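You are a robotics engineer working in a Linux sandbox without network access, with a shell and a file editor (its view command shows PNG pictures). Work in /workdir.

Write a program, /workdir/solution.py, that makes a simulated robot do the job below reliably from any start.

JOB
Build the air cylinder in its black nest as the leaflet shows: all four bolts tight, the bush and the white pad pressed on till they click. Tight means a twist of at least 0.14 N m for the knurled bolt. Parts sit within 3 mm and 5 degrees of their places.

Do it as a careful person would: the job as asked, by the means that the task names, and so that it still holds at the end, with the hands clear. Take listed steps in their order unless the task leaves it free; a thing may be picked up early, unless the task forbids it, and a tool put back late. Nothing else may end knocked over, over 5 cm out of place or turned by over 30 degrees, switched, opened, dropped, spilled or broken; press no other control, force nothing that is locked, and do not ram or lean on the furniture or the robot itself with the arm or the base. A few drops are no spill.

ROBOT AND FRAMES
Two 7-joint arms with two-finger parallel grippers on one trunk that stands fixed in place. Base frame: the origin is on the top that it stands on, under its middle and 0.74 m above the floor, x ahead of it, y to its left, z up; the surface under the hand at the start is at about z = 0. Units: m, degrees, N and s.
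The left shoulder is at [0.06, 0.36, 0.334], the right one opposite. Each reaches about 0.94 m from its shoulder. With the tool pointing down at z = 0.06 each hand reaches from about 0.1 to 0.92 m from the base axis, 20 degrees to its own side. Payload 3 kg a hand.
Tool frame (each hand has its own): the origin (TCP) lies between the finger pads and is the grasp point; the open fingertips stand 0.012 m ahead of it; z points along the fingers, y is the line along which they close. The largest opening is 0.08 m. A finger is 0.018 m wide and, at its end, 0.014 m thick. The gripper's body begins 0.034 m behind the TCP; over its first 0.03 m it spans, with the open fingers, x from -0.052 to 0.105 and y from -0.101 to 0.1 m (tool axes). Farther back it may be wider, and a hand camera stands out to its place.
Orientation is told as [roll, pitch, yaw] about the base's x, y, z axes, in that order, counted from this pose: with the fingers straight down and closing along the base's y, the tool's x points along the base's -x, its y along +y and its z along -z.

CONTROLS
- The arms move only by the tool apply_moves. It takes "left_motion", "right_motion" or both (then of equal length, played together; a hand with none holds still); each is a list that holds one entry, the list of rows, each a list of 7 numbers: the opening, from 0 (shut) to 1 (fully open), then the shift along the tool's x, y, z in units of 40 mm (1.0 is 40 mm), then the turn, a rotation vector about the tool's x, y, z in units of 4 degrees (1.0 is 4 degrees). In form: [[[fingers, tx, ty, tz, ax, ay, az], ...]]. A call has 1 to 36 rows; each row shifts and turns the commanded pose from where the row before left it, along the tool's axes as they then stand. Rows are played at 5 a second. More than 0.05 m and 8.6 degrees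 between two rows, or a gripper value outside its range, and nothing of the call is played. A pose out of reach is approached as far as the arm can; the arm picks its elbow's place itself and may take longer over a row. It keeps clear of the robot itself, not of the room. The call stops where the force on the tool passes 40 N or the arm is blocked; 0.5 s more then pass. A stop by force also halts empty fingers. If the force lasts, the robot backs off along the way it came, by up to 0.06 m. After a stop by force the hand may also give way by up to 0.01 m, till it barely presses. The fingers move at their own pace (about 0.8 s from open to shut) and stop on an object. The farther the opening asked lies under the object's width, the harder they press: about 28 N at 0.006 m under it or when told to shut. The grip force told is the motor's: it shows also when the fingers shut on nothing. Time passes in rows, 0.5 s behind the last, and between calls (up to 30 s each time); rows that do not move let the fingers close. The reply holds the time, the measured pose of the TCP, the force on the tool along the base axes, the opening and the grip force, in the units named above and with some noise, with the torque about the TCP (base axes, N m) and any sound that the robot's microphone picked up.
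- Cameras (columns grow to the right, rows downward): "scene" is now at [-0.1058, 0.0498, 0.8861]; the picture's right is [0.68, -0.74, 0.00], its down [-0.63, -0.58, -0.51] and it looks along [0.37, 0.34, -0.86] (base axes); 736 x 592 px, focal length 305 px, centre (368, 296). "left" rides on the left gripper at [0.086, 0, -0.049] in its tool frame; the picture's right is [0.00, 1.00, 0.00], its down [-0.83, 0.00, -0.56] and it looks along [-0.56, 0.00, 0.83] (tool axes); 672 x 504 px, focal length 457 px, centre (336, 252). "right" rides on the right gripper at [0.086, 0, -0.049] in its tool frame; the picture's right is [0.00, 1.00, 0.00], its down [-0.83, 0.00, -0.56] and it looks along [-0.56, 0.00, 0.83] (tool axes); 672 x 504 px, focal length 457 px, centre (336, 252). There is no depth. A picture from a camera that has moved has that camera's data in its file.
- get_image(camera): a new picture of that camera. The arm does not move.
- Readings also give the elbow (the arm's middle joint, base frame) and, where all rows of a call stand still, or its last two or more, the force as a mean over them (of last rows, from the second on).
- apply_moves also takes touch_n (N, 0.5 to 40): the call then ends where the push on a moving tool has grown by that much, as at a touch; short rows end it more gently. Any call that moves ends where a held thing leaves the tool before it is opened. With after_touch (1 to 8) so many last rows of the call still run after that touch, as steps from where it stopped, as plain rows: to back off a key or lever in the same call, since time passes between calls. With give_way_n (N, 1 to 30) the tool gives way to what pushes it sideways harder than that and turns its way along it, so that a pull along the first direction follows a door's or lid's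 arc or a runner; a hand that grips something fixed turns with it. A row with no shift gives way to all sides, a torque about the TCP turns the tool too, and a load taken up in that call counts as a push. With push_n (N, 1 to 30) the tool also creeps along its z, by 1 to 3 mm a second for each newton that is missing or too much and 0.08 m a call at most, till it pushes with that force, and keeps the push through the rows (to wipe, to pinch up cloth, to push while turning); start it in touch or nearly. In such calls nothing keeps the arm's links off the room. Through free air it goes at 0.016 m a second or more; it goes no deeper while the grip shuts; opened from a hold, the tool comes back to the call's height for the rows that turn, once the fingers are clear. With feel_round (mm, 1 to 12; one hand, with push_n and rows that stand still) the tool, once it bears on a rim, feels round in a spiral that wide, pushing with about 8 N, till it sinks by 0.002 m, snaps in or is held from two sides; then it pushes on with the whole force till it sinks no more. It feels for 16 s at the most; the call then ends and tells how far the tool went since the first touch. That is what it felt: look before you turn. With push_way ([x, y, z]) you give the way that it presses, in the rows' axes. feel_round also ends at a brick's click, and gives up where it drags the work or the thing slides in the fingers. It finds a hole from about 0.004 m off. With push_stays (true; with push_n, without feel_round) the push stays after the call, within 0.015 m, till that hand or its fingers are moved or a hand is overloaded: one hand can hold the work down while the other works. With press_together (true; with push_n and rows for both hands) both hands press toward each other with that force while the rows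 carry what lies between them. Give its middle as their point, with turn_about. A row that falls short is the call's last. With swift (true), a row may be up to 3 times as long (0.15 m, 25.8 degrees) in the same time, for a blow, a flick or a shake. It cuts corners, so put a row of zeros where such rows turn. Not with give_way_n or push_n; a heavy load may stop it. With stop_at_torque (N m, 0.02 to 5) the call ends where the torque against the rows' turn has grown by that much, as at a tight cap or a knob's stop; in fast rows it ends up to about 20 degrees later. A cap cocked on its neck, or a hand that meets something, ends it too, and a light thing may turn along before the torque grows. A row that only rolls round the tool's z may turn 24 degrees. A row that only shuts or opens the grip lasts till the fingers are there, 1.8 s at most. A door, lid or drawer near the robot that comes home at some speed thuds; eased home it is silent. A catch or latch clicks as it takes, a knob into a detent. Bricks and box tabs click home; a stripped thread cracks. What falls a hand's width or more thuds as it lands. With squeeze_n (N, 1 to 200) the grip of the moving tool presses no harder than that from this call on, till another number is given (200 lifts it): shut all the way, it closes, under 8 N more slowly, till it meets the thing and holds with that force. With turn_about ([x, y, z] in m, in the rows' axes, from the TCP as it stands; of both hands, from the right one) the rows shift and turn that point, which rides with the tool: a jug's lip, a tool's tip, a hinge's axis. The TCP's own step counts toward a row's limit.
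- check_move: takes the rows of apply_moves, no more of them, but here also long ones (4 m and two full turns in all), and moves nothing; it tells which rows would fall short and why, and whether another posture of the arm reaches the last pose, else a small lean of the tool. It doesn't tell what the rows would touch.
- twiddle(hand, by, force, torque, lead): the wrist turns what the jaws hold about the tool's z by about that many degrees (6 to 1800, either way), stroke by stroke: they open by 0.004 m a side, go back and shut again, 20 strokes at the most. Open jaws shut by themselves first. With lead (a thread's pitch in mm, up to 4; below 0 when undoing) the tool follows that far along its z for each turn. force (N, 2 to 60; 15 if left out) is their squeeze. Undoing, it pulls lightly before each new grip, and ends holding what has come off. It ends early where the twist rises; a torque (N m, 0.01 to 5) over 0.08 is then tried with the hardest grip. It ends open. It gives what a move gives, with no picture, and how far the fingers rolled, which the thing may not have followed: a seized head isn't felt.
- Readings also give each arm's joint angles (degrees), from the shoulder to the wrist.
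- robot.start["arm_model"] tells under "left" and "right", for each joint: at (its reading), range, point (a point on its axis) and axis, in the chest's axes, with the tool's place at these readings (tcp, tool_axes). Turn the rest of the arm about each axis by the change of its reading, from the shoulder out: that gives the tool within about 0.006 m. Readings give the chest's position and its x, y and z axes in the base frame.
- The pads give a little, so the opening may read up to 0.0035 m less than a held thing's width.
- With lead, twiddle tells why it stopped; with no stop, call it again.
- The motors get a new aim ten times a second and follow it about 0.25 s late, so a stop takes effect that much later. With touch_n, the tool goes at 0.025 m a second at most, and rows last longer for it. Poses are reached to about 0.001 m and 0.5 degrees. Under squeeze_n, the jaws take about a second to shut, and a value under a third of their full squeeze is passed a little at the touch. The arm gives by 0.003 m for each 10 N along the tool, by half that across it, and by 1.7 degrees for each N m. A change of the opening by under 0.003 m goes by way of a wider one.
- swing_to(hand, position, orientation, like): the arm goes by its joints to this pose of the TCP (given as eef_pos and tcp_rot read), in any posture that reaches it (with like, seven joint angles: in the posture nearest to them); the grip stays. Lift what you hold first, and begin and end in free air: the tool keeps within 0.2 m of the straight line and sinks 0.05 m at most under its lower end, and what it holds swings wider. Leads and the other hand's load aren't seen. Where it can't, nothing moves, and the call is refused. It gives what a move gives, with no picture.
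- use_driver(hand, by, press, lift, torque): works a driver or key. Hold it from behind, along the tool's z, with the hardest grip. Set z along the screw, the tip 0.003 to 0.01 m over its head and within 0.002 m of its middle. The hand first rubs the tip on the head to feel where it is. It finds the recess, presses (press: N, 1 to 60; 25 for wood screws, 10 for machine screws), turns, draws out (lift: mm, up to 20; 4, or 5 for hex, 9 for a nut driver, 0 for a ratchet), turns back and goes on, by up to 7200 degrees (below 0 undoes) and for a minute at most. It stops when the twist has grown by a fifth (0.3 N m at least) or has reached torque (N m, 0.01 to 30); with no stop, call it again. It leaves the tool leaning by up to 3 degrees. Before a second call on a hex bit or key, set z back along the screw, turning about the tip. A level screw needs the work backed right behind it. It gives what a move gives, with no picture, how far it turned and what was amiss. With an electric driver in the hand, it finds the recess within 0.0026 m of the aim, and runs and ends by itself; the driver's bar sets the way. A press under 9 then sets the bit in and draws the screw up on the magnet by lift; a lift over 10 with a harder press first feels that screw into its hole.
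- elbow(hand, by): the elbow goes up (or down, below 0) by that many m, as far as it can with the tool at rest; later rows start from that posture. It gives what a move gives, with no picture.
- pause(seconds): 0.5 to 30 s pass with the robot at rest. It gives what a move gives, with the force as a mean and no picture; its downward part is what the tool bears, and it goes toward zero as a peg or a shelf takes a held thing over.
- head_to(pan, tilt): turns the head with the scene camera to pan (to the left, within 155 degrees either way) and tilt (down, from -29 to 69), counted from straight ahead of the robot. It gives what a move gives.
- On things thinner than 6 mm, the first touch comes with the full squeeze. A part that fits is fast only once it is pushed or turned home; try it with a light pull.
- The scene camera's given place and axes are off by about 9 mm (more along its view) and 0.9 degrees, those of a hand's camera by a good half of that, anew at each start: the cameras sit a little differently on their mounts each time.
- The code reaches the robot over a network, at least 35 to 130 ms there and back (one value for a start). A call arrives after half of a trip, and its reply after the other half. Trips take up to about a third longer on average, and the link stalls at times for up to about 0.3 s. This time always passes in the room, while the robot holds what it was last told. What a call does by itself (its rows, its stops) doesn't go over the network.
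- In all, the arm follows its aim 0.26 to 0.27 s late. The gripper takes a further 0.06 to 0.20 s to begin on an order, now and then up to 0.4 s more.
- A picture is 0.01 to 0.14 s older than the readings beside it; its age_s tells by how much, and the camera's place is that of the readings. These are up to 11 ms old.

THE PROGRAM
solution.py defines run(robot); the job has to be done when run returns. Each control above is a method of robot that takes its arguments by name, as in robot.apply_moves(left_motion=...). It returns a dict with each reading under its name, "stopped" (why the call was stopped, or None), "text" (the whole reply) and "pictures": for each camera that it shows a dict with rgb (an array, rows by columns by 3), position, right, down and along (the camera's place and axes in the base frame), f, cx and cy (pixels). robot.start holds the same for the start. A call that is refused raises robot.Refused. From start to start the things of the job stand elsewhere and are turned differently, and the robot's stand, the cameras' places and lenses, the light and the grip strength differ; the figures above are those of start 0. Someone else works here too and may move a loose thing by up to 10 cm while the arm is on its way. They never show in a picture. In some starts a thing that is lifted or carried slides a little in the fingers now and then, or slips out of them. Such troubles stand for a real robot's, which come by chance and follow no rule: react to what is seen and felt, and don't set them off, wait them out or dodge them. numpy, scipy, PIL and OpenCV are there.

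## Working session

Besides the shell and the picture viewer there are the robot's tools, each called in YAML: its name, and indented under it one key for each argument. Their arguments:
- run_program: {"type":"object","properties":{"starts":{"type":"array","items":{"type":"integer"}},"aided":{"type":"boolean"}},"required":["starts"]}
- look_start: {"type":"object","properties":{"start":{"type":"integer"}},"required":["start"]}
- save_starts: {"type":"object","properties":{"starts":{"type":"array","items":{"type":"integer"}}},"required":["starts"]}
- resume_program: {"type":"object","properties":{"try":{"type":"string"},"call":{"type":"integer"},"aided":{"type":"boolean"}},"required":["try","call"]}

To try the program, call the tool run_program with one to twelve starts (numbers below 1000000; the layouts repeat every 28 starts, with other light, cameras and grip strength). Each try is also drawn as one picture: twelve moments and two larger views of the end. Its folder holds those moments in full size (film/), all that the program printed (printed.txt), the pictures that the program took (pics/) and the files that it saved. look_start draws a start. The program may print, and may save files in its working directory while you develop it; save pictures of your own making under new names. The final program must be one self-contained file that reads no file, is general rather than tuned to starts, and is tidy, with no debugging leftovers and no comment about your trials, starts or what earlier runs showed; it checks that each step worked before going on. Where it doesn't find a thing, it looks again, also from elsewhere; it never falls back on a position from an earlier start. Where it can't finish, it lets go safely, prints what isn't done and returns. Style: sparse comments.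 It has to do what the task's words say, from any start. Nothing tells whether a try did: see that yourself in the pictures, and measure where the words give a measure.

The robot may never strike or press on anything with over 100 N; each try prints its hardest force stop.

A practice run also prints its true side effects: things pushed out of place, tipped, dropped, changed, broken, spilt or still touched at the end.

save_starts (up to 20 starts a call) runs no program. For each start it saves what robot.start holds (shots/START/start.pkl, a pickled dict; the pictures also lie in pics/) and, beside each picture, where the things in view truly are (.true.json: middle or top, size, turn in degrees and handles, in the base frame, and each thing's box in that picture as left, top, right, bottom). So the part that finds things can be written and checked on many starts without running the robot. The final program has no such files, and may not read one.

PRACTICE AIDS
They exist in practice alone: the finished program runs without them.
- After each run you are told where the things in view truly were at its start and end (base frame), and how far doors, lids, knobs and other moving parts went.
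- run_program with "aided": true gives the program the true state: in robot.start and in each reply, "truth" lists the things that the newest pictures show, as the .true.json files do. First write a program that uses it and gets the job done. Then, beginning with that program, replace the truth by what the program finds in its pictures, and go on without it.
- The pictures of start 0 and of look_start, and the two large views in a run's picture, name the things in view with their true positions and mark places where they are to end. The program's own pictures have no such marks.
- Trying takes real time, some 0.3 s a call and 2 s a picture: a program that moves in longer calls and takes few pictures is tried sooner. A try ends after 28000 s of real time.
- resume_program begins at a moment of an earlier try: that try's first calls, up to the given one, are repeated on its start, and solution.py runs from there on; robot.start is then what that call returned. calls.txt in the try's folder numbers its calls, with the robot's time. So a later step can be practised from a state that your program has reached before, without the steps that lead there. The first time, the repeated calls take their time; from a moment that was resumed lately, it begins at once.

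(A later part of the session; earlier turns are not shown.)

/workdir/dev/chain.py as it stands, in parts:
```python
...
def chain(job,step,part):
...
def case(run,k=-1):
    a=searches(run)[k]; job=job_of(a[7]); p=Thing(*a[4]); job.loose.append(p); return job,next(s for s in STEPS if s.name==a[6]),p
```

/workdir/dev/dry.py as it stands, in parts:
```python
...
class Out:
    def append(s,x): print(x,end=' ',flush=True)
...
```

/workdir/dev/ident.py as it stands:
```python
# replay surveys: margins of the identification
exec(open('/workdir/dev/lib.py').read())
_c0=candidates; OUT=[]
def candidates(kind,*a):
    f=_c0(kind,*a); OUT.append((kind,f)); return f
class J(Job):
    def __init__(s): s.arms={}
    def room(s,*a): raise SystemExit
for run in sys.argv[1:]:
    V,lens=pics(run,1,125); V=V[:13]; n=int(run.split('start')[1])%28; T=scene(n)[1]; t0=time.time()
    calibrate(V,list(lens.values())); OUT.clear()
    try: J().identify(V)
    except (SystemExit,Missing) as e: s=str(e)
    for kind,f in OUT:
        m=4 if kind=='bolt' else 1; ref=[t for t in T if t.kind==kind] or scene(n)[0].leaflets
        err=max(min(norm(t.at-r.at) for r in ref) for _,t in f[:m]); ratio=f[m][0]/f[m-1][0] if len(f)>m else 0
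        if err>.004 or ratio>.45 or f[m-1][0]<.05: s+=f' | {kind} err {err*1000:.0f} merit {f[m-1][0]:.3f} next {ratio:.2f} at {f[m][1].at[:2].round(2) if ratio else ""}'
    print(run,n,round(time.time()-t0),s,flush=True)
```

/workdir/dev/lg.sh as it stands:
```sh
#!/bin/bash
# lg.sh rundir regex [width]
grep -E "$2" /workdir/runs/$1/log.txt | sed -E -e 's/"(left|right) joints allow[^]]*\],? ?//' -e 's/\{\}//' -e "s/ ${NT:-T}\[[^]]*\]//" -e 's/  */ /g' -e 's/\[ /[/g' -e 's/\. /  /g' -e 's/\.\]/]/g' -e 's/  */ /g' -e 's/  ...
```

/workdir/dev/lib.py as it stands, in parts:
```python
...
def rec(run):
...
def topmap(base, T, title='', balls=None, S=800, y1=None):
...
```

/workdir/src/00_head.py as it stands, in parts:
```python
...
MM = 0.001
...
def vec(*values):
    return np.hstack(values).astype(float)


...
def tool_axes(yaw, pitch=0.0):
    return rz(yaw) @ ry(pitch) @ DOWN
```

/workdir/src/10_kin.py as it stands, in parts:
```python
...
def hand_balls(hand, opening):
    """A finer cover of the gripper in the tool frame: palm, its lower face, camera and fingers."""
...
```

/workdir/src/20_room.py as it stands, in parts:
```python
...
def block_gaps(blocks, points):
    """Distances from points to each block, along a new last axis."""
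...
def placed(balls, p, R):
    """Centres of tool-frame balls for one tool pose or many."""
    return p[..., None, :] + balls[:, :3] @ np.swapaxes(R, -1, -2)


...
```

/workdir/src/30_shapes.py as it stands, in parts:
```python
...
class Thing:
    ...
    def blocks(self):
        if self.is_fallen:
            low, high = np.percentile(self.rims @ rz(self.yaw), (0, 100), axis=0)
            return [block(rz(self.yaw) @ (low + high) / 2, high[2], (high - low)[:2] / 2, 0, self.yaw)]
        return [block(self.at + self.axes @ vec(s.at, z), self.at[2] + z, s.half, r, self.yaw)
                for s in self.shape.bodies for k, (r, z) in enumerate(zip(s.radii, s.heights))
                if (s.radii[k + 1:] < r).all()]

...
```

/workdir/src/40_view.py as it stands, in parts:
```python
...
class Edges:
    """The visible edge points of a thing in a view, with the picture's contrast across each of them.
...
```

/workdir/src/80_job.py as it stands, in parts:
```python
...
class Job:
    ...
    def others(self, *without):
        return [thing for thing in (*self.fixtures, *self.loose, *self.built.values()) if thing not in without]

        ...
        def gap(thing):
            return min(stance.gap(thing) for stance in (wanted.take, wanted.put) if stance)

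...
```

run_program:
  starts: [264,265,266,267,268,269,270,271,272,273,274,275]

```text
start 264: the program ran to its end; ended at 1895 s after 1249 calls; force stops 0; side effects: none; picture: runs/031_start264/film.png
truly, at the start (base frame, m): rear head middle [0.263, 0.52, 0.012], turned 167.0 degrees; cylinder barrel middle [0.434, 0.371, 0.035], turned -13.0 degrees; piston middle [0.15, 0.21, 0.056], turned 122.0 degrees; magnet ring middle [0.227, 0.355, 0.005], turned 12.0 degrees; return spring middle [0.435, 0.53, 0.02], turned -118.0 degrees; front head middle [0.215, 0.017, 0.011], turned -132.0 degrees; wiper ring middle [0.451, 0.217, 0.005], turned -177.0 degrees; guide bush middle [0.36, 0.38, 0.011], turned 117.0 degrees; clamp pad middle [0.277, 0.172, 0.011], turned 59.0 degrees; knurled bolt middle [0.335, 0.147, 0.067], turned 110.0 degrees; knurled bolt middle [0.35, 0.104, 0.067], turned 110.0 degrees; knurled bolt middle [0.366, 0.061, 0.067], turned 110.0 degrees; knurled bolt middle [0.382, 0.019, 0.067], turned 110.0 degrees; leaflet middle [0.593, 0.318, 0.133], turned -91.0 degrees; bolt block middle [0.358, 0.083, 0.028], turned -70.0 degrees; spark guard middle [0.36, -0.107, 0.029], turned -86.0 degrees
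truly, at the end (base frame, m): rear head middle [0.322, 0.265, 0.02], turned -90.0 degrees; cylinder barrel middle [0.33, 0.265, 0.061], turned -141.0 degrees; piston middle [0.33, 0.264, 0.088], turned 80.0 degrees; magnet ring middle [0.33, 0.264, 0.051], turned 74.0 degrees; return spring middle [0.331, 0.268, 0.075], turned -2.0 degrees; front head middle [0.33, 0.265, 0.101], turned -90.0 degrees; wiper ring middle [0.33, 0.265, 0.126], turned -99.0 degrees; guide bush middle [0.33, 0.265, 0.111], turned -25.0 degrees; clamp pad middle [0.33, 0.264, 0.143], turned -61.0 degrees; knurled bolt middle [0.351, 0.244, 0.079], turned 91.0 degrees; knurled bolt middle [0.351, 0.287, 0.079], turned 15.0 degrees; knurled bolt middle [0.308, 0.243, 0.079], turned 61.0 degrees; knurled bolt middle [0.308, 0.286, 0.079], turned 116.0 degrees

start 265: the program ran to its end; ended at 1802 s after 1143 calls; force stops 0; side effects: none; picture: runs/031_start265/film.png
truly, at the start (base frame, m): rear head middle [0.42, 0.372, 0.012], turned -94.0 degrees; cushion ring middle [0.155, 0.228, 0.005], turned -127.0 degrees; cylinder barrel middle [0.32, 0.471, 0.035], turned 124.0 degrees; piston middle [0.243, 0.378, 0.056], turned -177.0 degrees; front head middle [0.284, 0.083, 0.011], turned 133.0 degrees; wiper ring middle [0.196, 0.158, 0.005], turned 173.0 degrees; guide bush middle [0.367, -0.045, 0.011], turned -108.0 degrees; clamp pad middle [0.152, 0.141, 0.011], turned -141.0 degrees; knurled bolt middle [0.382, 0.151, 0.067], turned 112.0 degrees; knurled bolt middle [0.399, 0.109, 0.067], turned 112.0 degrees; knurled bolt middle [0.416, 0.067, 0.067], turned 112.0 degrees; knurled bolt middle [0.434, 0.025, 0.067], turned 112.0 degrees;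 leaflet middle [0.593, 0.278, 0.133], turned -90.0 degrees; bolt block middle [0.408, 0.088, 0.028], turned -68.0 degrees; spark guard middle [0.36, -0.107, 0.029], turned -86.0 degrees; end stop middle [0.3, -0.125, 0.018], turned 90.0 degrees
truly, at the end (base frame, m): rear head middle [0.322, 0.265, 0.02], turned -90.0 degrees; cylinder barrel middle [0.33, 0.265, 0.061], turned 86.0 degrees; piston middle [0.33, 0.264, 0.088], turned 70.0 degrees; magnet ring middle [0.33, 0.265, 0.051], turned 80.0 degrees; return spring middle [0.33, 0.268, 0.075], turned -109.0 degrees; front head middle [0.33, 0.265, 0.101], turned 179.0 degrees; wiper ring middle [0.33, 0.264, 0.126], turned 30.0 degrees; clamp pad middle [0.33, 0.264, 0.143], turned 46.0 degrees; knurled bolt middle [0.351, 0.243, 0.079], turned 87.0 degrees; knurled bolt middle [0.308, 0.286, 0.079], turned 166.0 degrees; knurled bolt middle [0.351, 0.286, 0.079], turned 29.0 degrees; knurled bolt middle [0.308, 0.243, 0.079], turned 101.0 degrees

start 266: the program ran to its end; ended at 1643 s after 1060 calls; force stops 0; side effects: none; picture: runs/031_start266/film.png
truly, at the start (base frame, m): rear head middle [0.418, 0.525, 0.012], turned -49.0 degrees; cushion ring middle [0.462, 0.275, 0.005], turned 15.0 degrees; cylinder barrel middle [0.226, 0.11, 0.035], turned 149.0 degrees; piston middle [0.428, 0.423, 0.056], turned -142.0 degrees; magnet ring middle [0.173, 0.336, 0.005], turned 93.0 degrees; return spring middle [0.371, 0.404, 0.02], turned 38.0 degrees; front head middle [0.167, 0.227, 0.011], turned -172.0 degrees; wiper ring middle [0.375, 0.354, 0.005], turned 20.0 degrees; guide bush middle [0.299, 0.393, 0.011], turned 140.0 degrees; clamp pad middle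 [0.445, -0.042, 0.011], turned 147.0 degrees; knurled bolt middle [0.45, 0.169, 0.067], turned 81.0 degrees; knurled bolt middle [0.443, 0.124, 0.067], turned 81.0 degrees; knurled bolt middle [0.436, 0.079, 0.067], turned 81.0 degrees; knurled bolt middle [0.43, 0.034, 0.067], turned 81.0 degrees; bolt block middle [0.439, 0.101, 0.028], turned -99.0 degrees; leaflet middle [0.596, 0.306, 0.133], turned -90.0 degrees
truly, at the end (base frame, m): rear head middle [0.322, 0.265, 0.02], turned -90.0 degrees; cylinder barrel middle [0.33, 0.266, 0.061], turned 101.0 degrees; piston middle [0.33, 0.266, 0.088], turned -162.0 degrees; magnet ring middle [0.331, 0.266, 0.051], turned 61.0 degrees; return spring middle [0.333, 0.269, 0.075], turned 49.0 degrees; front head middle [0.33, 0.265, 0.101], turned -180.0 degrees; wiper ring middle [0.33, 0.266, 0.126], turned -98.0 degrees; guide bush middle [0.33, 0.265, 0.111], turned 110.0 degrees; clamp pad middle [0.33, 0.265, 0.143], turned -108.0 degrees; knurled bolt middle [0.351, 0.287, 0.079], turned -154.0 degrees; knurled bolt middle [0.352, 0.244, 0.079], turned 96.0 degrees; knurled bolt middle [0.309, 0.244, 0.079], turned 47.0 degrees; knurled bolt middle [0.308, 0.287, 0.079], turned 161.0 degrees

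start 267: the program ran to its end; ended at 1805 s after 1168 calls; force stops 0; side effects: none; picture: runs/031_start267/film.png
truly, at the start (base frame, m): rear head middle [0.44, 0.389, 0.012], turned -107.0 degrees; cushion ring middle [0.337, 0.559, 0.005], turned -158.0 degrees; cylinder barrel middle [0.241, 0.258, 0.035], turned -52.0 degrees; piston middle [0.393, 0.594, 0.056], turned -110.0 degrees; front head middle [0.262, 0.583, 0.011], turned 177.0 degrees; wiper ring middle [0.33, 0.496, 0.005], turned -89.0 degrees; guide bush middle [0.54, 0.146, 0.011], turned -90.0 degrees; clamp pad middle [0.248, 0.183, 0.011], turned 59.0 degrees; knurled bolt middle [0.443, 0.267, 0.067], turned 90.0 degrees; knurled bolt middle [0.443, 0.221, 0.067], turned 90.0 degrees; knurled bolt middle [0.443, 0.176, 0.067], turned 90.0 degrees; knurled bolt middle [0.445, 0.13, 0.067], turned 90.0 degrees; bolt block middle [0.443, 0.198, 0.028], turned -90.0 degrees; spark guard middle [0.36, -0.007, 0.029], turned -86.0 degrees; end stop middle [0.3, -0.025, 0.018], turned 90.0 degrees; leaflet middle [0.597, 0.405, 0.133], turned -90.0 degrees
truly, at the end (base frame, m): rear head middle [0.322, 0.365, 0.02], turned -91.0 degrees; cylinder barrel middle [0.33, 0.365, 0.061], turned -133.0 degrees; piston middle [0.33, 0.365, 0.088], turned -65.0 degrees; front head middle [0.33, 0.365, 0.101], turned 179.0 degrees; wiper ring middle [0.33, 0.365, 0.126], turned -128.0 degrees; guide bush middle [0.33, 0.365, 0.111], turned 142.0 degrees; clamp pad middle [0.33, 0.365, 0.143], turned 14.0 degrees; knurled bolt middle [0.309, 0.387, 0.079], turned 160.0 degrees; knurled bolt middle [0.352, 0.386, 0.079], turned -97.0 degrees; knurled bolt middle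 [0.351, 0.343, 0.079], turned 141.0 degrees; knurled bolt middle [0.308, 0.344, 0.079], turned 66.0 degrees
the bush is no longer where it was

start 268: the program ran to its end; ended at 1832 s after 1219 calls; force stops 0; side effects: none; picture: runs/031_start268/film.png
truly, at the start (base frame, m): rear head middle [0.389, 0.438, 0.012], turned 176.0 degrees; piston middle [0.446, 0.261, 0.056], turned -63.0 degrees; return spring middle [0.287, 0.397, 0.02], turned 100.0 degrees; front head middle [0.128, 0.041, 0.011], turned 1.0 degrees; wiper ring middle [0.51, 0.062, 0.005], turned 11.0 degrees; guide bush middle [0.291, 0.121, 0.011], turned -143.0 degrees; clamp pad middle [0.452, 0.002, 0.011], turned 1.0 degrees; knurled bolt middle [0.422, 0.187, 0.067], turned 79.0 degrees; knurled bolt middle [0.412, 0.142, 0.067], turned 79.0 degrees; knurled bolt middle [0.404, 0.098, 0.067], turned 79.0 degrees; knurled bolt middle [0.396, 0.053, 0.067], turned 79.0 degrees; bolt block middle [0.408, 0.12, 0.028], turned -101.0 degrees; leaflet middle [0.591, 0.307, 0.133], turned -92.0 degrees; spark guard middle [0.36, -0.107, 0.029], turned -86.0 degrees; end stop middle [0.3, -0.125, 0.018], turned 90.0 degrees
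truly, at the end (base frame, m): rear head middle [0.322, 0.265, 0.02], turned -91.0 degrees; cylinder barrel middle [0.33, 0.265, 0.061], turned 116.0 degrees; piston middle [0.33, 0.265, 0.088], turned 132.0 degrees; front head middle [0.33, 0.265, 0.101], turned -1.0 degrees; wiper ring middle [0.33, 0.265, 0.126], turned 99.0 degrees; guide bush middle [0.33, 0.265, 0.111], turned -143.0 degrees; clamp pad middle [0.33, 0.265, 0.143], turned 70.0 degrees; knurled bolt middle [0.309, 0.287, 0.079], turned 60.0 degrees; knurled bolt middle [0.308, 0.244, 0.079], turned -27.0 degrees; knurled bolt middle [0.352, 0.287, 0.079], turned 26.0 degrees; knurled bolt middle [0.351, 0.244, 0.079], turned 87.0 degrees
the front head is no longer where it was

start 269: the program ran to its end; ended at 2000 s after 1264 calls; force stops 1, the hardest at 40 N; side effects: none; picture: runs/031_start269/film.png
truly, at the start (base frame, m): rear head middle [0.257, 0.528, 0.012], turned -141.0 degrees; cylinder barrel middle [0.24, 0.181, 0.035], turned 31.0 degrees; piston middle [0.23, 0.294, 0.056], turned 161.0 degrees; magnet ring middle [0.364, 0.374, 0.005], turned -76.0 degrees; front head middle [0.129, 0.174, 0.011], turned 79.0 degrees; wiper ring middle [0.261, 0.035, 0.005], turned -174.0 degrees; guide bush middle [0.229, 0.085, 0.011], turned 135.0 degrees; clamp pad middle [0.232, 0.24, 0.011], turned -43.0 degrees; knurled bolt middle [0.428, 0.252, 0.067], turned 76.0 degrees; knurled bolt middle [0.416, 0.207, 0.067], turned 76.0 degrees; knurled bolt middle [0.405, 0.163, 0.067], turned 76.0 degrees; knurled bolt middle [0.395, 0.119, 0.067], turned 76.0 degrees; leaflet middle [0.581, 0.281, 0.133], turned -92.0 degrees; bolt block middle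 [0.41, 0.185, 0.028], turned -104.0 degrees; spark guard middle [0.36, -0.107, 0.029], turned -86.0 degrees
truly, at the end (base frame, m): rear head middle [0.322, 0.265, 0.02], turned -90.0 degrees; cylinder barrel middle [0.33, 0.265, 0.061], turned -34.0 degrees; piston middle [0.33, 0.265, 0.088], turned 79.0 degrees; front head middle [0.33, 0.265, 0.101], turned -180.0 degrees; wiper ring middle [0.33, 0.265, 0.126], turned 149.0 degrees; guide bush middle [0.33, 0.265, 0.111], turned 60.0 degrees; clamp pad middle [0.33, 0.265, 0.143], turned -6.0 degrees; knurled bolt middle [0.308, 0.287, 0.079], turned -30.0 degrees; knurled bolt middle [0.351, 0.244, 0.079], turned 46.0 degrees; knurled bolt middle [0.308, 0.244, 0.079], turned -15.0 degrees; knurled bolt middle [0.351, 0.287, 0.079], turned -8.0 degrees
the bush has left the fingers
the bolt has left the fingers
the bolt has left the fingers
the wiper ring has left the fingers
the right arm cannot get where it should
the right arm cannot get where it should
the right arm cannot get where it should
the right arm cannot get where it should
the left arm cannot get where it should

start 270: the program ran to its end; ended at 1731 s after 1109 calls; force stops 0; side effects: none; picture: runs/031_start270/film.png
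truly, at the start (base frame, m): rear head middle [0.405, 0.521, 0.012], turned 68.0 degrees; cylinder barrel middle [0.231, 0.208, 0.035], turned -136.0 degrees; piston middle [0.433, 0.263, 0.056], turned 178.0 degrees; return spring middle [0.322, 0.519, 0.02], turned -166.0 degrees; front head middle [0.143, 0.212, 0.011], turned -66.0 degrees; guide bush middle [0.198, 0.111, 0.011], turned 80.0 degrees; clamp pad middle [0.535, 0.049, 0.011], turned 164.0 degrees; knurled bolt middle [0.348, 0.174, 0.067], turned 83.0 degrees; knurled bolt middle [0.342, 0.128, 0.067], turned 83.0 degrees; knurled bolt middle [0.336, 0.084, 0.067], turned 83.0 degrees; knurled bolt middle [0.332, 0.038, 0.067], turned 83.0 degrees; bolt block middle [0.339, 0.106, 0.028], turned -97.0 degrees; leaflet middle [0.579, 0.357, 0.133], turned -86.0 degrees; spark guard middle [0.36, -0.057, 0.029], turned -86.0 degrees; end stop middle [0.3, -0.075, 0.018], turned 90.0 degrees
truly, at the end (base frame, m): rear head middle [0.323, 0.315, 0.02], turned -90.0 degrees; cylinder barrel middle [0.33, 0.315, 0.061], turned 34.0 degrees; piston middle [0.33, 0.315, 0.088], turned -165.0 degrees; magnet ring middle [0.33, 0.316, 0.051], turned -56.0 degrees; return spring middle [0.328, 0.318, 0.075], turned -155.0 degrees; front head middle [0.33, 0.315, 0.101], turned 0.0 degrees; clamp pad middle [0.33, 0.315, 0.143], turned 142.0 degrees; knurled bolt middle [0.352, 0.294, 0.079], turned 122.0 degrees; knurled bolt middle [0.309, 0.293, 0.079], turned 126.0 degrees; knurled bolt middle [0.309, 0.336, 0.079], turned 122.0 degrees

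start 271: the program ran to its end; ended at 1450 s after 962 calls; force stops 0; side effects: none; picture: runs/031_start271/film.png
truly, at the start (base frame, m): cushion ring middle [0.19, 0.176, 0.005], turned -66.0 degrees; cylinder barrel middle [0.337, 0.358, 0.035], turned 15.0 degrees; piston middle [0.169, 0.257, 0.056], turned -166.0 degrees; magnet ring middle [0.284, 0.513, 0.005], turned 66.0 degrees; return spring middle [0.315, 0.458, 0.02], turned 117.0 degrees; front head middle [0.396, 0.064, 0.011], turned 83.0 degrees; wiper ring middle [0.091, 0.122, 0.005], turned 169.0 degrees; guide bush middle [0.369, 0.209, 0.011], turned 120.0 degrees; clamp pad middle [0.129, 0.182, 0.011], turned -35.0 degrees; knurled bolt middle [0.301, 0.135, 0.067], turned 96.0 degrees; knurled bolt middle [0.306, 0.089, 0.067], turned 96.0 degrees; knurled bolt middle [0.311, 0.044, 0.067], turned 96.0 degrees; knurled bolt middle [0.317, -0.001, 0.067], turned 96.0 degrees; leaflet middle [0.534, -0.41, 0.133], turned -90.0 degrees; thumb nut middle [0.305, -0.498, 0.01], turned 90.0 degrees; thumb nut middle [0.305, -0.56, 0.01], turned 90.0 degrees
truly, at the end (base frame, m): rear head middle [0.273, 0.265, 0.02], turned -90.0 degrees; cylinder barrel middle [0.281, 0.265, 0.061], turned 169.0 degrees; piston middle [0.28, 0.265, 0.088], turned 164.0 degrees; magnet ring middle [0.28, 0.265, 0.051], turned 171.0 degrees; return spring middle [0.283, 0.268, 0.075], turned 82.0 degrees; front head middle [0.28, 0.265, 0.101], turned 0.0 degrees; guide bush middle [0.28, 0.265, 0.111], turned -158.0 degrees; clamp pad middle [0.28, 0.265, 0.143], turned -125.0 degrees; knurled bolt middle [0.302, 0.287, 0.079], turned 55.0 degrees; knurled bolt middle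 [0.259, 0.244, 0.079], turned 42.0 degrees; knurled bolt middle [0.259, 0.287, 0.079], turned 126.0 degrees; knurled bolt middle [0.302, 0.244, 0.079], turned 87.0 degrees

start 272: the program ran to its end; ended at 2452 s after 1503 calls; force stops 0; side effects: none; picture: runs/031_start272/film.png
truly, at the start (base frame, m): rear head middle [0.362, 0.61, 0.012], turned -67.0 degrees; cushion ring middle [0.282, 0.323, 0.005], turned 174.0 degrees; piston middle [0.403, 0.702, 0.056], turned -103.0 degrees; magnet ring middle [0.451, 0.381, 0.005], turned 178.0 degrees; return spring middle [0.42, 0.531, 0.02], turned 93.0 degrees; wiper ring middle [0.271, 0.235, 0.005], turned 70.0 degrees; clamp pad middle [0.434, 0.455, 0.011], turned -21.0 degrees; knurled bolt middle [0.4, 0.359, 0.067], turned 90.0 degrees; knurled bolt middle [0.4, 0.313, 0.067], turned 90.0 degrees; knurled bolt middle [0.4, 0.268, 0.067], turned 90.0 degrees; knurled bolt middle [0.401, 0.222, 0.067], turned 90.0 degrees; leaflet middle [0.592, 0.507, 0.133], turned -89.0 degrees; bolt block middle [0.4, 0.29, 0.028], turned -90.0 degrees; spark guard middle [0.36, 0.093, 0.029], turned -86.0 degrees; leaflet middle [0.584, -0.21, 0.133], turned -90.0 degrees; end stop middle [0.3, 0.075, 0.018], turned 90.0 degrees
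truly, at the end (base frame, m): rear head middle [0.322, 0.465, 0.02], turned -91.0 degrees; cylinder barrel middle [0.33, 0.465, 0.061], turned -28.0 degrees; front head middle [0.33, 0.465, 0.101], turned 179.0 degrees; wiper ring middle [0.33, 0.465, 0.126], turned -18.0 degrees; guide bush middle [0.33, 0.465, 0.111], turned 55.0 degrees; clamp pad middle [0.33, 0.465, 0.143], turned -13.0 degrees; knurled bolt middle [0.308, 0.444, 0.079], turned 79.0 degrees; knurled bolt middle [0.309, 0.487, 0.079], turned 91.0 degrees; knurled bolt middle [0.351, 0.443, 0.079], turned 69.0 degrees; knurled bolt middle [0.352, 0.486, 0.079], turned 150.0 degrees
the barrel has left the fingers
the piston has left the fingers
the front head has left the fingers

start 273: the program ran to its end; ended at 2065 s after 1229 calls; force stops 0; side effects: none; picture: runs/031_start273/film.png
truly, at the start (base frame, m): rear head middle [0.185, 0.549, 0.012], turned -65.0 degrees; cushion ring middle [0.245, 0.399, 0.005], turned 171.0 degrees; cylinder barrel middle [0.482, 0.219, 0.035], turned -104.0 degrees; piston middle [0.215, 0.687, 0.056], turned -137.0 degrees; magnet ring middle [0.306, 0.628, 0.005], turned -8.0 degrees; return spring middle [0.36, 0.615, 0.02], turned 58.0 degrees; front head middle [0.438, 0.566, 0.011], turned -170.0 degrees; wiper ring middle [0.225, 0.465, 0.005], turned -90.0 degrees; guide bush middle [0.296, 0.312, 0.011], turned -83.0 degrees; clamp pad middle [0.274, 0.206, 0.011], turned 169.0 degrees; knurled bolt middle [0.407, 0.343, 0.067], turned 85.0 degrees; knurled bolt middle [0.402, 0.297, 0.067], turned 85.0 degrees; knurled bolt middle [0.398, 0.252, 0.067], turned 85.0 degrees; knurled bolt middle [0.394,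 0.207, 0.067], turned 85.0 degrees; spark guard middle [0.36, 0.093, 0.029], turned -86.0 degrees; leaflet middle [0.584, -0.21, 0.133], turned -90.0 degrees
truly, at the end (base frame, m): rear head middle [0.322, 0.465, 0.02], turned -90.0 degrees; cylinder barrel middle [0.329, 0.465, 0.061], turned -11.0 degrees; piston middle [0.33, 0.465, 0.088], turned -117.0 degrees; front head middle [0.33, 0.465, 0.101], turned -1.0 degrees; wiper ring middle [0.33, 0.465, 0.126], turned 173.0 degrees; guide bush middle [0.33, 0.465, 0.111], turned -34.0 degrees; clamp pad middle [0.33, 0.465, 0.143], turned 26.0 degrees; knurled bolt middle [0.308, 0.487, 0.079], turned 90.0 degrees; knurled bolt middle [0.308, 0.444, 0.079], turned 85.0 degrees; knurled bolt middle [0.351, 0.444, 0.079], turned 58.0 degrees; knurled bolt middle [0.351, 0.486, 0.079], turned 146.0 degrees
the front head has slid in the fingers

start 274: the program ran to its end; ended at 2274 s after 1365 calls; force stops 0; side effects: none; picture: runs/031_start274/film.png
truly, at the start (base frame, m): rear head middle [0.438, 0.434, 0.012], turned -32.0 degrees; cushion ring middle [0.401, 0.73, 0.005], turned 179.0 degrees; return spring middle [0.398, 0.599, 0.02], turned 154.0 degrees; front head middle [0.308, 0.625, 0.011], turned -125.0 degrees; wiper ring middle [0.322, 0.292, 0.005], turned 12.0 degrees; guide bush middle [0.351, 0.369, 0.011], turned 13.0 degrees; clamp pad middle [0.393, 0.536, 0.011], turned 27.0 degrees; knurled bolt middle [0.407, 0.319, 0.067], turned 100.0 degrees; knurled bolt middle [0.414, 0.274, 0.067], turned 100.0 degrees; knurled bolt middle [0.422, 0.229, 0.067], turned 100.0 degrees; knurled bolt middle [0.431, 0.185, 0.067], turned 100.0 degrees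; leaflet middle [0.594, 0.505, 0.133], turned -90.0 degrees; leaflet middle [0.584, -0.21, 0.133], turned -90.0 degrees; spark guard middle [0.36, 0.093, 0.029], turned -86.0 degrees; bolt block middle [0.418, 0.251, 0.028], turned -80.0 degrees; end stop middle [0.3, 0.075, 0.018], turned 90.0 degrees
truly, at the end (base frame, m): rear head middle [0.323, 0.466, 0.02], turned -90.0 degrees; cylinder barrel middle [0.33, 0.466, 0.061], turned -74.0 degrees; front head middle [0.33, 0.466, 0.101], turned 180.0 degrees; wiper ring middle [0.33, 0.466, 0.126], turned 54.0 degrees; guide bush middle [0.33, 0.466, 0.111], turned -24.0 degrees; clamp pad middle [0.33, 0.466, 0.143], turned 50.0 degrees; knurled bolt middle [0.309, 0.444, 0.079], turned 85.0 degrees; knurled bolt middle [0.352, 0.444, 0.079], turned 103.0 degrees; knurled bolt middle [0.352, 0.487, 0.079], turned 138.0 degrees; knurled bolt middle [0.309, 0.487, 0.079], turned 132.0 degrees

start 275: the program ran to its end; ended at 1033 s after 647 calls; force stops 0; side effects: none; picture: runs/031_start275/film.png
truly, at the start (base frame, m): rear head middle [0.296, 0.515, 0.012], turned -38.0 degrees; cylinder barrel middle [0.308, 0.646, 0.035], turned 92.0 degrees; piston middle [0.414, 0.637, 0.056], turned 21.0 degrees; magnet ring middle [0.203, 0.289, 0.005], turned 145.0 degrees; front head middle [0.414, 0.491, 0.011], turned -136.0 degrees; wiper ring middle [0.426, 0.342, 0.005], turned -166.0 degrees; guide bush middle [0.406, 0.108, 0.011], turned -127.0 degrees; clamp pad middle [0.204, 0.216, 0.011], turned -40.0 degrees; knurled bolt middle [0.31, 0.266, 0.067], turned 97.0 degrees; knurled bolt middle [0.315, 0.22, 0.067], turned 97.0 degrees; knurled bolt middle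 [0.32, 0.176, 0.067], turned 97.0 degrees; knurled bolt middle [0.326, 0.131, 0.067], turned 97.0 degrees; leaflet middle [0.581, 0.402, 0.133], turned -89.0 degrees; spark guard middle [0.36, -0.007, 0.029], turned -86.0 degrees; end stop middle [0.3, -0.025, 0.018], turned 90.0 degrees; bolt block middle [0.318, 0.198, 0.028], turned -83.0 degrees
truly, at the end (base frame, m): rear head middle [0.322, 0.365, 0.02], turned -89.0 degrees; cylinder barrel middle [0.33, 0.365, 0.061], turned -152.0 degrees; piston middle [0.33, 0.365, 0.088], turned 106.0 degrees; front head middle [0.33, 0.365, 0.101], turned 91.0 degrees; wiper ring middle [0.443, 0.335, 0.005], turned -162.0 degrees; guide bush middle [0.33, 0.365, 0.111], turned 53.0 degrees; clamp pad middle [0.204, 0.216, 0.011], turned -40.0 degrees; knurled bolt middle [0.352, 0.344, 0.085], turned 97.0 degrees; knurled bolt middle [0.422, 0.326, 0.006], turned -47.0 degrees; knurled bolt middle [0.351, 0.387, 0.085], turned 75.0 degrees; knurled bolt middle [0.309, 0.343, 0.085], turned 157.0 degrees
the barrel is no longer where it was
the bolt has left the fingers
the wiper ring is no longer where it was
no arm gets at the bolt
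no arm gets at the bolt
no arm gets at the bolt
Not done, as no arm gets at the bolt: bolt 4, wiper ring, pad
```

```bash
cd /workdir; cat /tmp/i3.txt | grep -v -E "^\S+ \S+ \S+ $" | sed 's/| leaflet err [0-9]* merit [^|]*//' | grep "|" | cut -c1-200; wc -l /tmp/i3.txt; cat dev/chain.py; cat dev/cov.py; dev/lg.sh 031_start275 "SEARCHED|TROUBLE|>> (take|draw|rake|set_down)" 230 | tail -22
```

```text
014_start117 5 18  | bolt err 1 merit 0.044 next 0.22 at [ 0.23 -0.08]
31 /tmp/i3.txt
exec(open('/workdir/dev/dry.py').read().split('class Out')[0])
TILTS={'rear head':(90,180),'front head':(90,180),'bush':(71,71,180),'pad':(90,180),'piston':(96,),'bolt':(86.8,)}
def job_of(d):
    f=Fake(); job=Job(f); b=d['base']; job.base=Room(b[0],b[1],tuple(Thing(*l) for l in b[2]),clutter=np.float32(b[3])); job.built={k:Thing(*t) for k,t in d['built'].items()}
    for k,l in d['lists'].items(): setattr(job,k,[Thing(*t) for t in l])
    job.lost=[]; return job
def searches(run):
    f=open(f'/workdir/runs/{run}/rec.pkl','rb'); S=[]
    while True:
        try: a=pickle.load(f)
        except Exception: return S
        if a[0]=='search': S.append(a)
def chain(job,step,part):
    t0=time.time(); f=job.arms['left'].robot
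    for _ in range(5):
        if step.kind=='bolt': job.fixtures+=[t for t in job.loose if t.kind=='bolt' and t is not part]; job.loose=[t for t in job.loose if t not in job.fixtures]
        st=replace(step,release=112) if step.kind=='bush' and part.is_fallen else step
        try: m=job.plan(st)
        except Trouble: print('NONE',end=' '); break
        if not m.put: print('PINCH' if m.take.grip.opening else 'DRAW',(m.take.site.slide[:2]*1000).round(),end=' '); m.take.site.thing.at+=m.take.site.slide; m.take.site.thing.at[2]-=m.take.site.thing.floor; continue
        if any(m.put.site.slide): print('RAKE',(m.put.site.slide[:2]*1000).round(),end=' '); part.at+=m.put.site.slide; continue
        lean=lambda s: round(np.degrees(np.arcsin(s.axes[2,0])))
        final=m.put.site.thing.at[2]==st.release*MM; sp=m.put.grip.held.carried(m.put.at,m.put.axes)
        print(f"[{m.take.site.thing.kind[:4]} {m.take.hand[0]}{'E'*int(abs(m.take.grip.held.axis[1])>.7)}{'A'*(m.take.grip is not m.put.grip)} {lean(m.take)}>{lean(m.put)} t{sp.tilt:.0f} c{m.take.cost:.0f}/{m.put.cost:.0f}]",end=' ')
        arm=job.arms[m.take.hand]
        try: job.swing(arm.hand,m.take.posture)
        except Trouble: print('NOPATH1',end=' '); arm.readings.update(f.rep(arm.hand,m.take.posture))
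        job.loose.remove(m.take.site.thing); arm.held=m.put.grip.held
        try: job.swing(arm.hand,m.put.posture)
        except Trouble: print('NOPATH2',end=' '); arm.readings.update(f.rep(arm.hand,m.put.posture))
        arm.held=None
        if final: print('OK',end=' '); break
        job.loose.append(resting(sp.kind,sp.middle,sp.yaw,0 if sp.tilt<40 else TILTS.get(sp.kind,(90,))[0] if sp.tilt<130 else 180))
        if m.take.site.thing is part: part=job.loose[-1]
    print('cpu %.0f'%(time.time()-t0),flush=True)
def case(run,k=-1):
    a=searches(run)[k]; job=job_of(a[7]); p=Thing(*a[4]); job.loose.append(p); return job,next(s for s in STEPS if s.name==a[6]),p
# cov.py kind step n seed : coverage of fallen parts near the carry line
exec(open('/workdir/dev/chain.py').read())
import os
kind,k,n,seed=sys.argv[1],int(sys.argv[2]),int(sys.argv[3]),int(sys.argv[4]); only=[int(x) for x in sys.argv[5:]]
states=sorted(glob.glob(f'/workdir/runs/02[6-9]_*/state{k}.pkl'))
for i in range(n):
    if only and i not in only: continue
    rng=np.random.default_rng(seed*1000+i); f=states[rng.integers(len(states))]; job=job_of(pickle.load(open(f,'rb')))
    old=[t for t in job.loose if t.kind==kind][0]; job.loose.remove(old); nest=job.built['nest']; room=job.base.including(ARM_FEET+blocks_of(job.others()))
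    while True:
        p=resting(kind,old.at+(nest.at-old.at)*rng.uniform()+rng.normal(0,.07,3),rng.uniform(0,360),rng.choice(TILTS.get(kind,(90,))))
        if room.gap(p.balls()[:,:3],0)>0: break
    job.loose.append(p); print(i,f.split('/')[-2],(p.middle[:2]*1000).round(),round(p.yaw),round(p.tilt),end=' '); chain(job,STEPS[k],p)
>> take stance rear head left rise 70 [302.2 524.1 26.1] [-0 30 52.5] q[-38 3 0 156 9 51 7] cost 1.6 held [-4.5 0 13.7]
>> take stance cushion ring left rise 70 [212.3 431.4 16.8] [0 -12 -120] q[-7 11 -34 161 -155 -24 -5] cost 5.1 held [0.5 0 11.9]
>> take stance barrel left rise 70 [307.7 645.5 62.1] [0 -30 75] q[60 46 -78 160 110 18 -41] cost 3.3 held [13.1 0 23.8]
!! TROUBLE in take the barrel is no longer where it was
>> SEARCHED barrel [337.7 596.5 0] yaw -0.0 tilt 0 middle [337.7 596.5 35] from [307.8 646 35] None [162, 166, 171]
>> take stance barrel left rise 70 [337.9 595.8 61.9] [0 42 -75] q[-30 -4 1 161 -78 42 -35] cost 2.2 held [-17.5 0 20.5]
>> take stance piston left rise 70 [414 637.4 102.1] [-0 -30 105] q[64 54 -84 149 48 32 46] cost 2.5 held [23.1 0 40]
>> take stance magnet ring right rise 70 [204.3 288 14.8] [0 -12 120] q[47 42 31 107 -22 29 -32] cost 1.6 held [0.4 0 10.3]
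>> take stance spring left rise 70 [207.7 567.6 36.4] [0 42 15] q[-48 2 5 157 -21 61 -11] cost 2.0 held [-9.5 0 14.6]
>> take stance front head left rise 70 [411.8 492.8 24.1] [0 30 133.9] q[-52 4 27 157 74 27 40] cost 2.3 held [-4 0 12.9]
>> take stance bush right rise 70 [406.2 108.2 25.2] [0 0 -157.5] q[54 27 -0 120 0 33 -149] cost 0.6 held [0 0 14.6]
>> take stance bolt right rise 70 [320.1 175.2 126.7] [0 -6 90] q[62 16 2 121 3 38 -29] cost 0.5 held [5.7 0 59.4]
>> take stance bolt right rise 70 [327.2 130.5 126] [0 0 15] q[63 12 -2 125 1 43 46] cost 0.2 held [0 0 59]
>> take stance bolt right rise 70 [315 220.4 126] [0 0 90] q[64 23 2 107 -1 49 -23] cost 0.2 held [0 0 59]
!! TROUBLE in put the bolt has left the fingers
>> SEARCHED bolt [395.1 271.4 2.9] yaw 63.8 lean [25.3 51.3] tilt 87 middle [422 326 6.3] from [407.7 261.4 129.7] None [553, 557, 561]
>> take stance bolt right rise 70 [310.3 267.1 126] [0 0 90] q[71 30 -3 97 2 53 -23] cost 0.2 held [0 0 59]
!! TROUBLE in take the wiper ring is no longer where it was
>> SEARCHED wiper ring [442.4 335.3 0] yaw -0.0 tilt 0 middle [442.4 335.3 4.5] from [425.7 341.3 4.5] None [568, 572, 576]
>> take stance bolt right rise 70 [309.5 264.7 126] [0 0 90] q[71 30 -3 97 2 53 -23] cost 0.2 held [0 0 59]
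>> SEARCHED bolt [395 271.5 2.9] yaw 63.7 lean [25.4 51.3] tilt 87 middle [422 326.1 6.3] from [422 326 6.3] None [617, 621, 625]
>> SEARCHED bolt [395.2 271.7 2.9] yaw 63.7 lean [25.3 51.3] tilt 87 middle [422.2 326.3 6.3] from [422 326.1 6.3] None [629, 633, 637]
```

```bash
cd /workdir && dev/lg.sh 031_start269 "SEARCHED|TROUBLE|REFUSED|>> (take|draw|rake|set_down)|force" 260 | tail -36
```

```text
>> take stance bolt right rise 70 [415.5 206.4 126] [0 0 90] q[58 29 0 98 -0 53 -32] cost 0.1 held [0 0 59]
!! TROUBLE in take the bolt has left the fingers
>> SEARCHED bolt [418.8 207 6.1] yaw -91.7 tilt 0 middle [418.8 207 67.1] from [415.6 208.3 118.4] None [617, 622, 626]
>> take stance bolt right rise 70 [406.7 162.2 126.3] [0 0 79.3] q[57 22 -0 109 0 49 -23] cost 0.1 held [0 0 59]
 654 913s apply r touch_n: 6.0 o0 d[-0.9 1.7 87.2] -> [307.6 243 143.8] [-1 0.7 22.7] F[1.3 -0.7 0] w17.3 TOUCH 
>> take stance bolt right rise 70 [418.8 207 126.1] [0 0 95.8] q[57 29 0 98 -0 53 -38] cost 0.2 held [0 0 59]
 687 958s apply r touch_n: 6.0 o0 d[-0.2 0.9 87] -> [351.1 243.2 144.3] [-0.4 0 90] F[-0.4 0 0] w17.3 TOUCH 
>> take stance bolt right rise 70 [427.7 251.8 126] [0 0 172.5] q[58 37 1 85 -1 58 -113] cost 0.1 held [0 0 59]
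 723 1006s apply r touch_n: 6.0 o0 d[-1.6 0.5 87.3] -> [308.3 286.6 143.7] [-0.5 0.8 90.2] F[-0.6 0.5 0.7] w17.1 TOUCH 
>> take stance wiper ring right rise 70 [260.4 33.1 13.5] [0 0 -157.5] q[64 12 -1 148 1 19 -140] cost 0.3 held [0 0 9]
!! TROUBLE in put the wiper ring has left the fingers
>> SEARCHED wiper ring [338.7 180.2 0] yaw -0.0 tilt 0 middle [338.7 180.2 4.5] from [341.3 178.6 174.2] None [1035, 1038, 1042]
>> take stance wiper ring right rise 70 [333.9 177.4 15.4] [0 42 -150] q[72 30 -10 120 -106 18 -44] cost 3.7 held [-3.2 0 11.8]
 1054 1663s apply r touch_n: 4.0 o32 d[-13 0 14.5] -> [333.6 177.8 19.2] [0 41.9 -150] F[-0.7 -1.2 0.7] w32.2 TOUCH 
!! TROUBLE in take the right arm cannot get where it should
>> SEARCHED wiper ring [338.7 179.8 0] yaw -0.0 tilt 0 middle [338.7 179.8 4.5] from [339.1 180 4.5] None [1060, 1063, 1067]
>> take stance wiper ring right rise 70 [333.9 177 15.4] [0 42 -150] q[93 34 -32 119 -104 8 -38] cost 3.8 held [-3.2 0 11.8]
 1079 1706s apply r touch_n: 4.0 o32 d[-13 0 14.5] -> [333.6 176.9 17.6] [0 42.1 -150] F[0.2 -1 0.3] w31.6 TOUCH 
!! TROUBLE in take the right arm cannot get where it should
>> SEARCHED wiper ring [338.5 179.7 0] yaw -0.0 tilt 0 middle [338.5 179.7 4.5] from [339.1 179.9 4.5] None [1086, 1089, 1093]
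>> take stance wiper ring right rise 70 [333.7 177 15.4] [0 42 -150] q[44 30 20 122 -110 30 -50] cost 3.8 held [-3.2 0 11.8]
 1105 1750s apply r touch_n: 4.0 o32 d[-13 0 14.5] -> [333.4 177.9 19.2] [-0.2 41.7 -150.3] F[0.1 0.1 0] w31.6 TOUCH 
!! TROUBLE in take the right arm cannot get where it should
>> SEARCHED wiper ring [338.5 179.8 0] yaw -0.0 tilt 0 middle [338.5 179.8 4.5] from [339 179.9 4.5] None [1112, 1115, 1119]
>> take stance wiper ring right rise 70 [333.7 177 15.4] [0 42 -150] q[22 38 44 123 -114 42 -56] cost 4.2 held [-3.2 0 11.8]
 1132 1794s apply r touch_n: 4.0 o32 d[-13 0 14.5] -> [333.8 177.9 19.2] [0.1 42.2 -150] F[-1.5 -0.4 1.3] w31.5 TOUCH 
!! TROUBLE in take the right arm cannot get where it should
>> SEARCHED wiper ring [338.4 179.6 0] yaw -0.0 tilt 0 middle [338.4 179.6 4.5] from [339.2 180 4.5] None [1140, 1144, 1148]
>> take stance wiper ring left rise 26 [333.6 176.8 15.4] [0 42 -150] q[64 14 -18 159 -94 37 -11] cost 4.9 held [-3.2 0 11.8]
 1162 1846s swing l dq 6 -> [337.9 164.8 56.6] [4.1 45.3 -146.7] F[-0.6 -1.1 0.1] w79.8 stopped (left hand): the force on the tool passed its limit at 40 N (the readings are from after the stop); th 
!! TROUBLE in take the left arm cannot get where it should
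>> take stance wiper ring left rise 26 [333.6 176.8 15.4] [0 42 -150] q[-9 22 51 159 -101 57 -14] cost 5.3 held [-3.2 0 11.8]
 1174 1872s apply l touch_n: 4.0 o32 d[-13 0 14.5] -> [335.4 177 17.4] [-0.1 41.8 -150] F[0 -0.8 -0.6] w31.5 TOUCH 
 1195 1893s apply l touch_n: 6.0 o0 d[-10.9 0 12.1] -> [329.5 260.3 158.1] [0.1 42 -89.8] F[-0.4 -0.6 -0.7] w19.0 TOUCH 
>> take stance pad right rise 70 [231.8 239.2 22] [0 0 22.5] q[63 33 11 111 -10 37 58] cost 1.2 held [0 0 11.5]
 1250 1983s apply r touch_n: 6.0 o0 d[0.1 -0 20.9] -> [329.4 264.1 153.4] [-0.1 0 60.2] F[1.1 -0.8 0.7] w20.7 TOUCH {heard: snap}
```

```bash
cd /workdir && pkill -f dev/ident.py; cat > /tmp/t1.py <<'E'
exec(open('/workdir/dev/chain.py').read())
job,step,p=case('031_start269'); R=tool_axes(-150,42); at=MM*vec(333.6,177.8,18.5); b=hand_balls('right',.032); c=placed(b,at,R)
for t in job.others(p):
    g=block_gaps(t.blocks(),c).min(-1)-b[:,3]
    if g.min()<.03: print(t.kind,round(g.min()*1000,1),b[g.argmin()]*1000,t.at*1000,t.yaw)
print('floor',(c[:,2]-b[:,3]).min(),b[(c[:,2]-b[:,3]).argmin()]*1000,'base',job.base.gap(c,b[:,3]))
a=topmap(job.base,job.others(),'269',np.c_[c,b[:,3]][:17])
job2,step,p2=case('031_start275')
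V,F,L=rec('031_start269'); ids=[i for i in V.ids if 1045<i<1070]; print(ids)
ims=[]
for i in ids[:1]+ids[-2:]:
    im=V[i].rgb.copy()
    for t in job.fixtures:
        for q in Edges(t,V[i]).pixels: cv2.circle(im,tuple(np.int32(q)),1,(255,0,255),-1)
    ims.append(cv2.resize(im,(624,468)))
V,F,L=rec('031_start275'); ims.append(cv2.resize(V[629].rgb,(624,468)))
cv2.imwrite('/tmp/a.png',np.vstack([np.hstack([a[:,:624],topmap(job2.base,job2.others(),'275')[:,:624]]),np.hstack(ims[:2]),np.hstack(ims[2:])])[...,::-1])
E
OMP_NUM_THREADS=1 python /tmp/t1.py; grep -E "^  (105[0-5]|116[0-3]) " runs/031_start269/log.txt | sed 's/  */ /g' | cut -c1-240
```

```text
bolt block 7.3 [ 20.    86.22 -39.     5.  ] [410.69 184.76   0.  ] 76.26981639397845
pad 11.1 [-20. -97. -39.   5.] [231.85 239.24   0.  ] -0.0
nest 2.2 [  0. -27.   9.   3.] [329.87 265.07   0.  ] 0.10875472290248495
rear head 25.5 [ 10.   -64.67 -39.     5.  ] [330.24 265.51   8.  ] 0.02496324850449288
barrel 27.3 [ 20.   -75.44 -39.     5.  ] [329.58 264.83  26.  ] 0.02496324850449288
front head 7.1 [ 20.   -64.67 -39.     5.  ] [329.37 264.17  90.  ] -0.06603711653535836
bolt 8.7 [ 20.   -64.67 -39.     5.  ] [308.01 243.58  18.  ] 0.02496324850449288
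bolt 16.3 [ 92.   0. -62.  27.] [350.84 243.08  18.  ] 0.02496324850449288
floor 0.004462347629370871 [-6.5 19.   9.   3. ] base 0.11004260887784592
[1048, 1052, 1060, 1063, 1067]
 1050 1659s apply r 'touch_n': 4.0 o32 d[-33.8 0. 37.5] r[0. 0. 0.] -> [334.9 178. 34.6] [ 0. 42. -150.] F[-0.1 0.7 0. ] T[1. 0. 3.] w32.3 q[ 71 37 -8 116 -113 20 -36] 
 1053 1661s apply r o32 d[ 0. -0.2 0. ] r[0. 0. 0.] -> [334.9 177.9 34.6] [ 0. 41.9 -150. ] F[-0.3 -0.1 -0.8] T[0. 1. 2.] w32.3 q[ 71 37 -8 116 -113 20 -36] 
 1054 1663s apply r 'touch_n': 4.0 o32 d[-13. 0. 14.5] r[0. 0. 0.] -> [333.6 177.8 19.2] [ 0. 41.9 -150. ] F[-0.7 -1.2 0.7] T[ 1. 2. -1.] w32.2 q[ 70 39 -7 115 -115 21 -33] stopped in row 1 (right hand): the force on the tool changed by as 
 1055 1664s apply r o32 d[ 44.2 0. -49.3] r[0. 0. 0.] -> [333.7 176.7 86.2] [ 0.1 41.9 -150. ] F[-0.8 0.3 0. ] T[1. 1. 2.] w32.3 q[ 71 29 -9 120 -106 19 -45] 
 1160 1844s swing l dq 8 -> [350.6 127.7 139.5] [ 28. 55.6 -125.6] F[ 0.1 0.5 -0.4] T[-3. 0. -1.] w79.8 q[ 48 1 11 160 -88 59 -5] 
 1161 1845s swing l dq 1 -> [343.6 147.6 86.1] [ 11.4 49.6 -140.6] F[ 0.1 -0.2 0.1] T[1. 1. 0.] w79.8 q[ 59 7 -6 159 -91 48 -8] 
 1162 1846s swing l dq 6 -> [337.9 164.8 56.6] [ 4.1 45.3 -146.7] F[-0.6 -1.1 0.1] T[5. 0. 3.] w79.8 q[ 61 12 -12 159 -93 42 -9] stopped (left hand): the force on the tool passed its limit at 40 N (the readings are from after the stop); th 
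 1163 1860s swing l dq 1 -> [297.2 119.1 64.6] [ 11.1 40.5 -149.7] F[-0.5 0.1 -0.1] T[1. 1. 0.] w79.8 q[ 38 8 17 161 -98 41 -5] 
```

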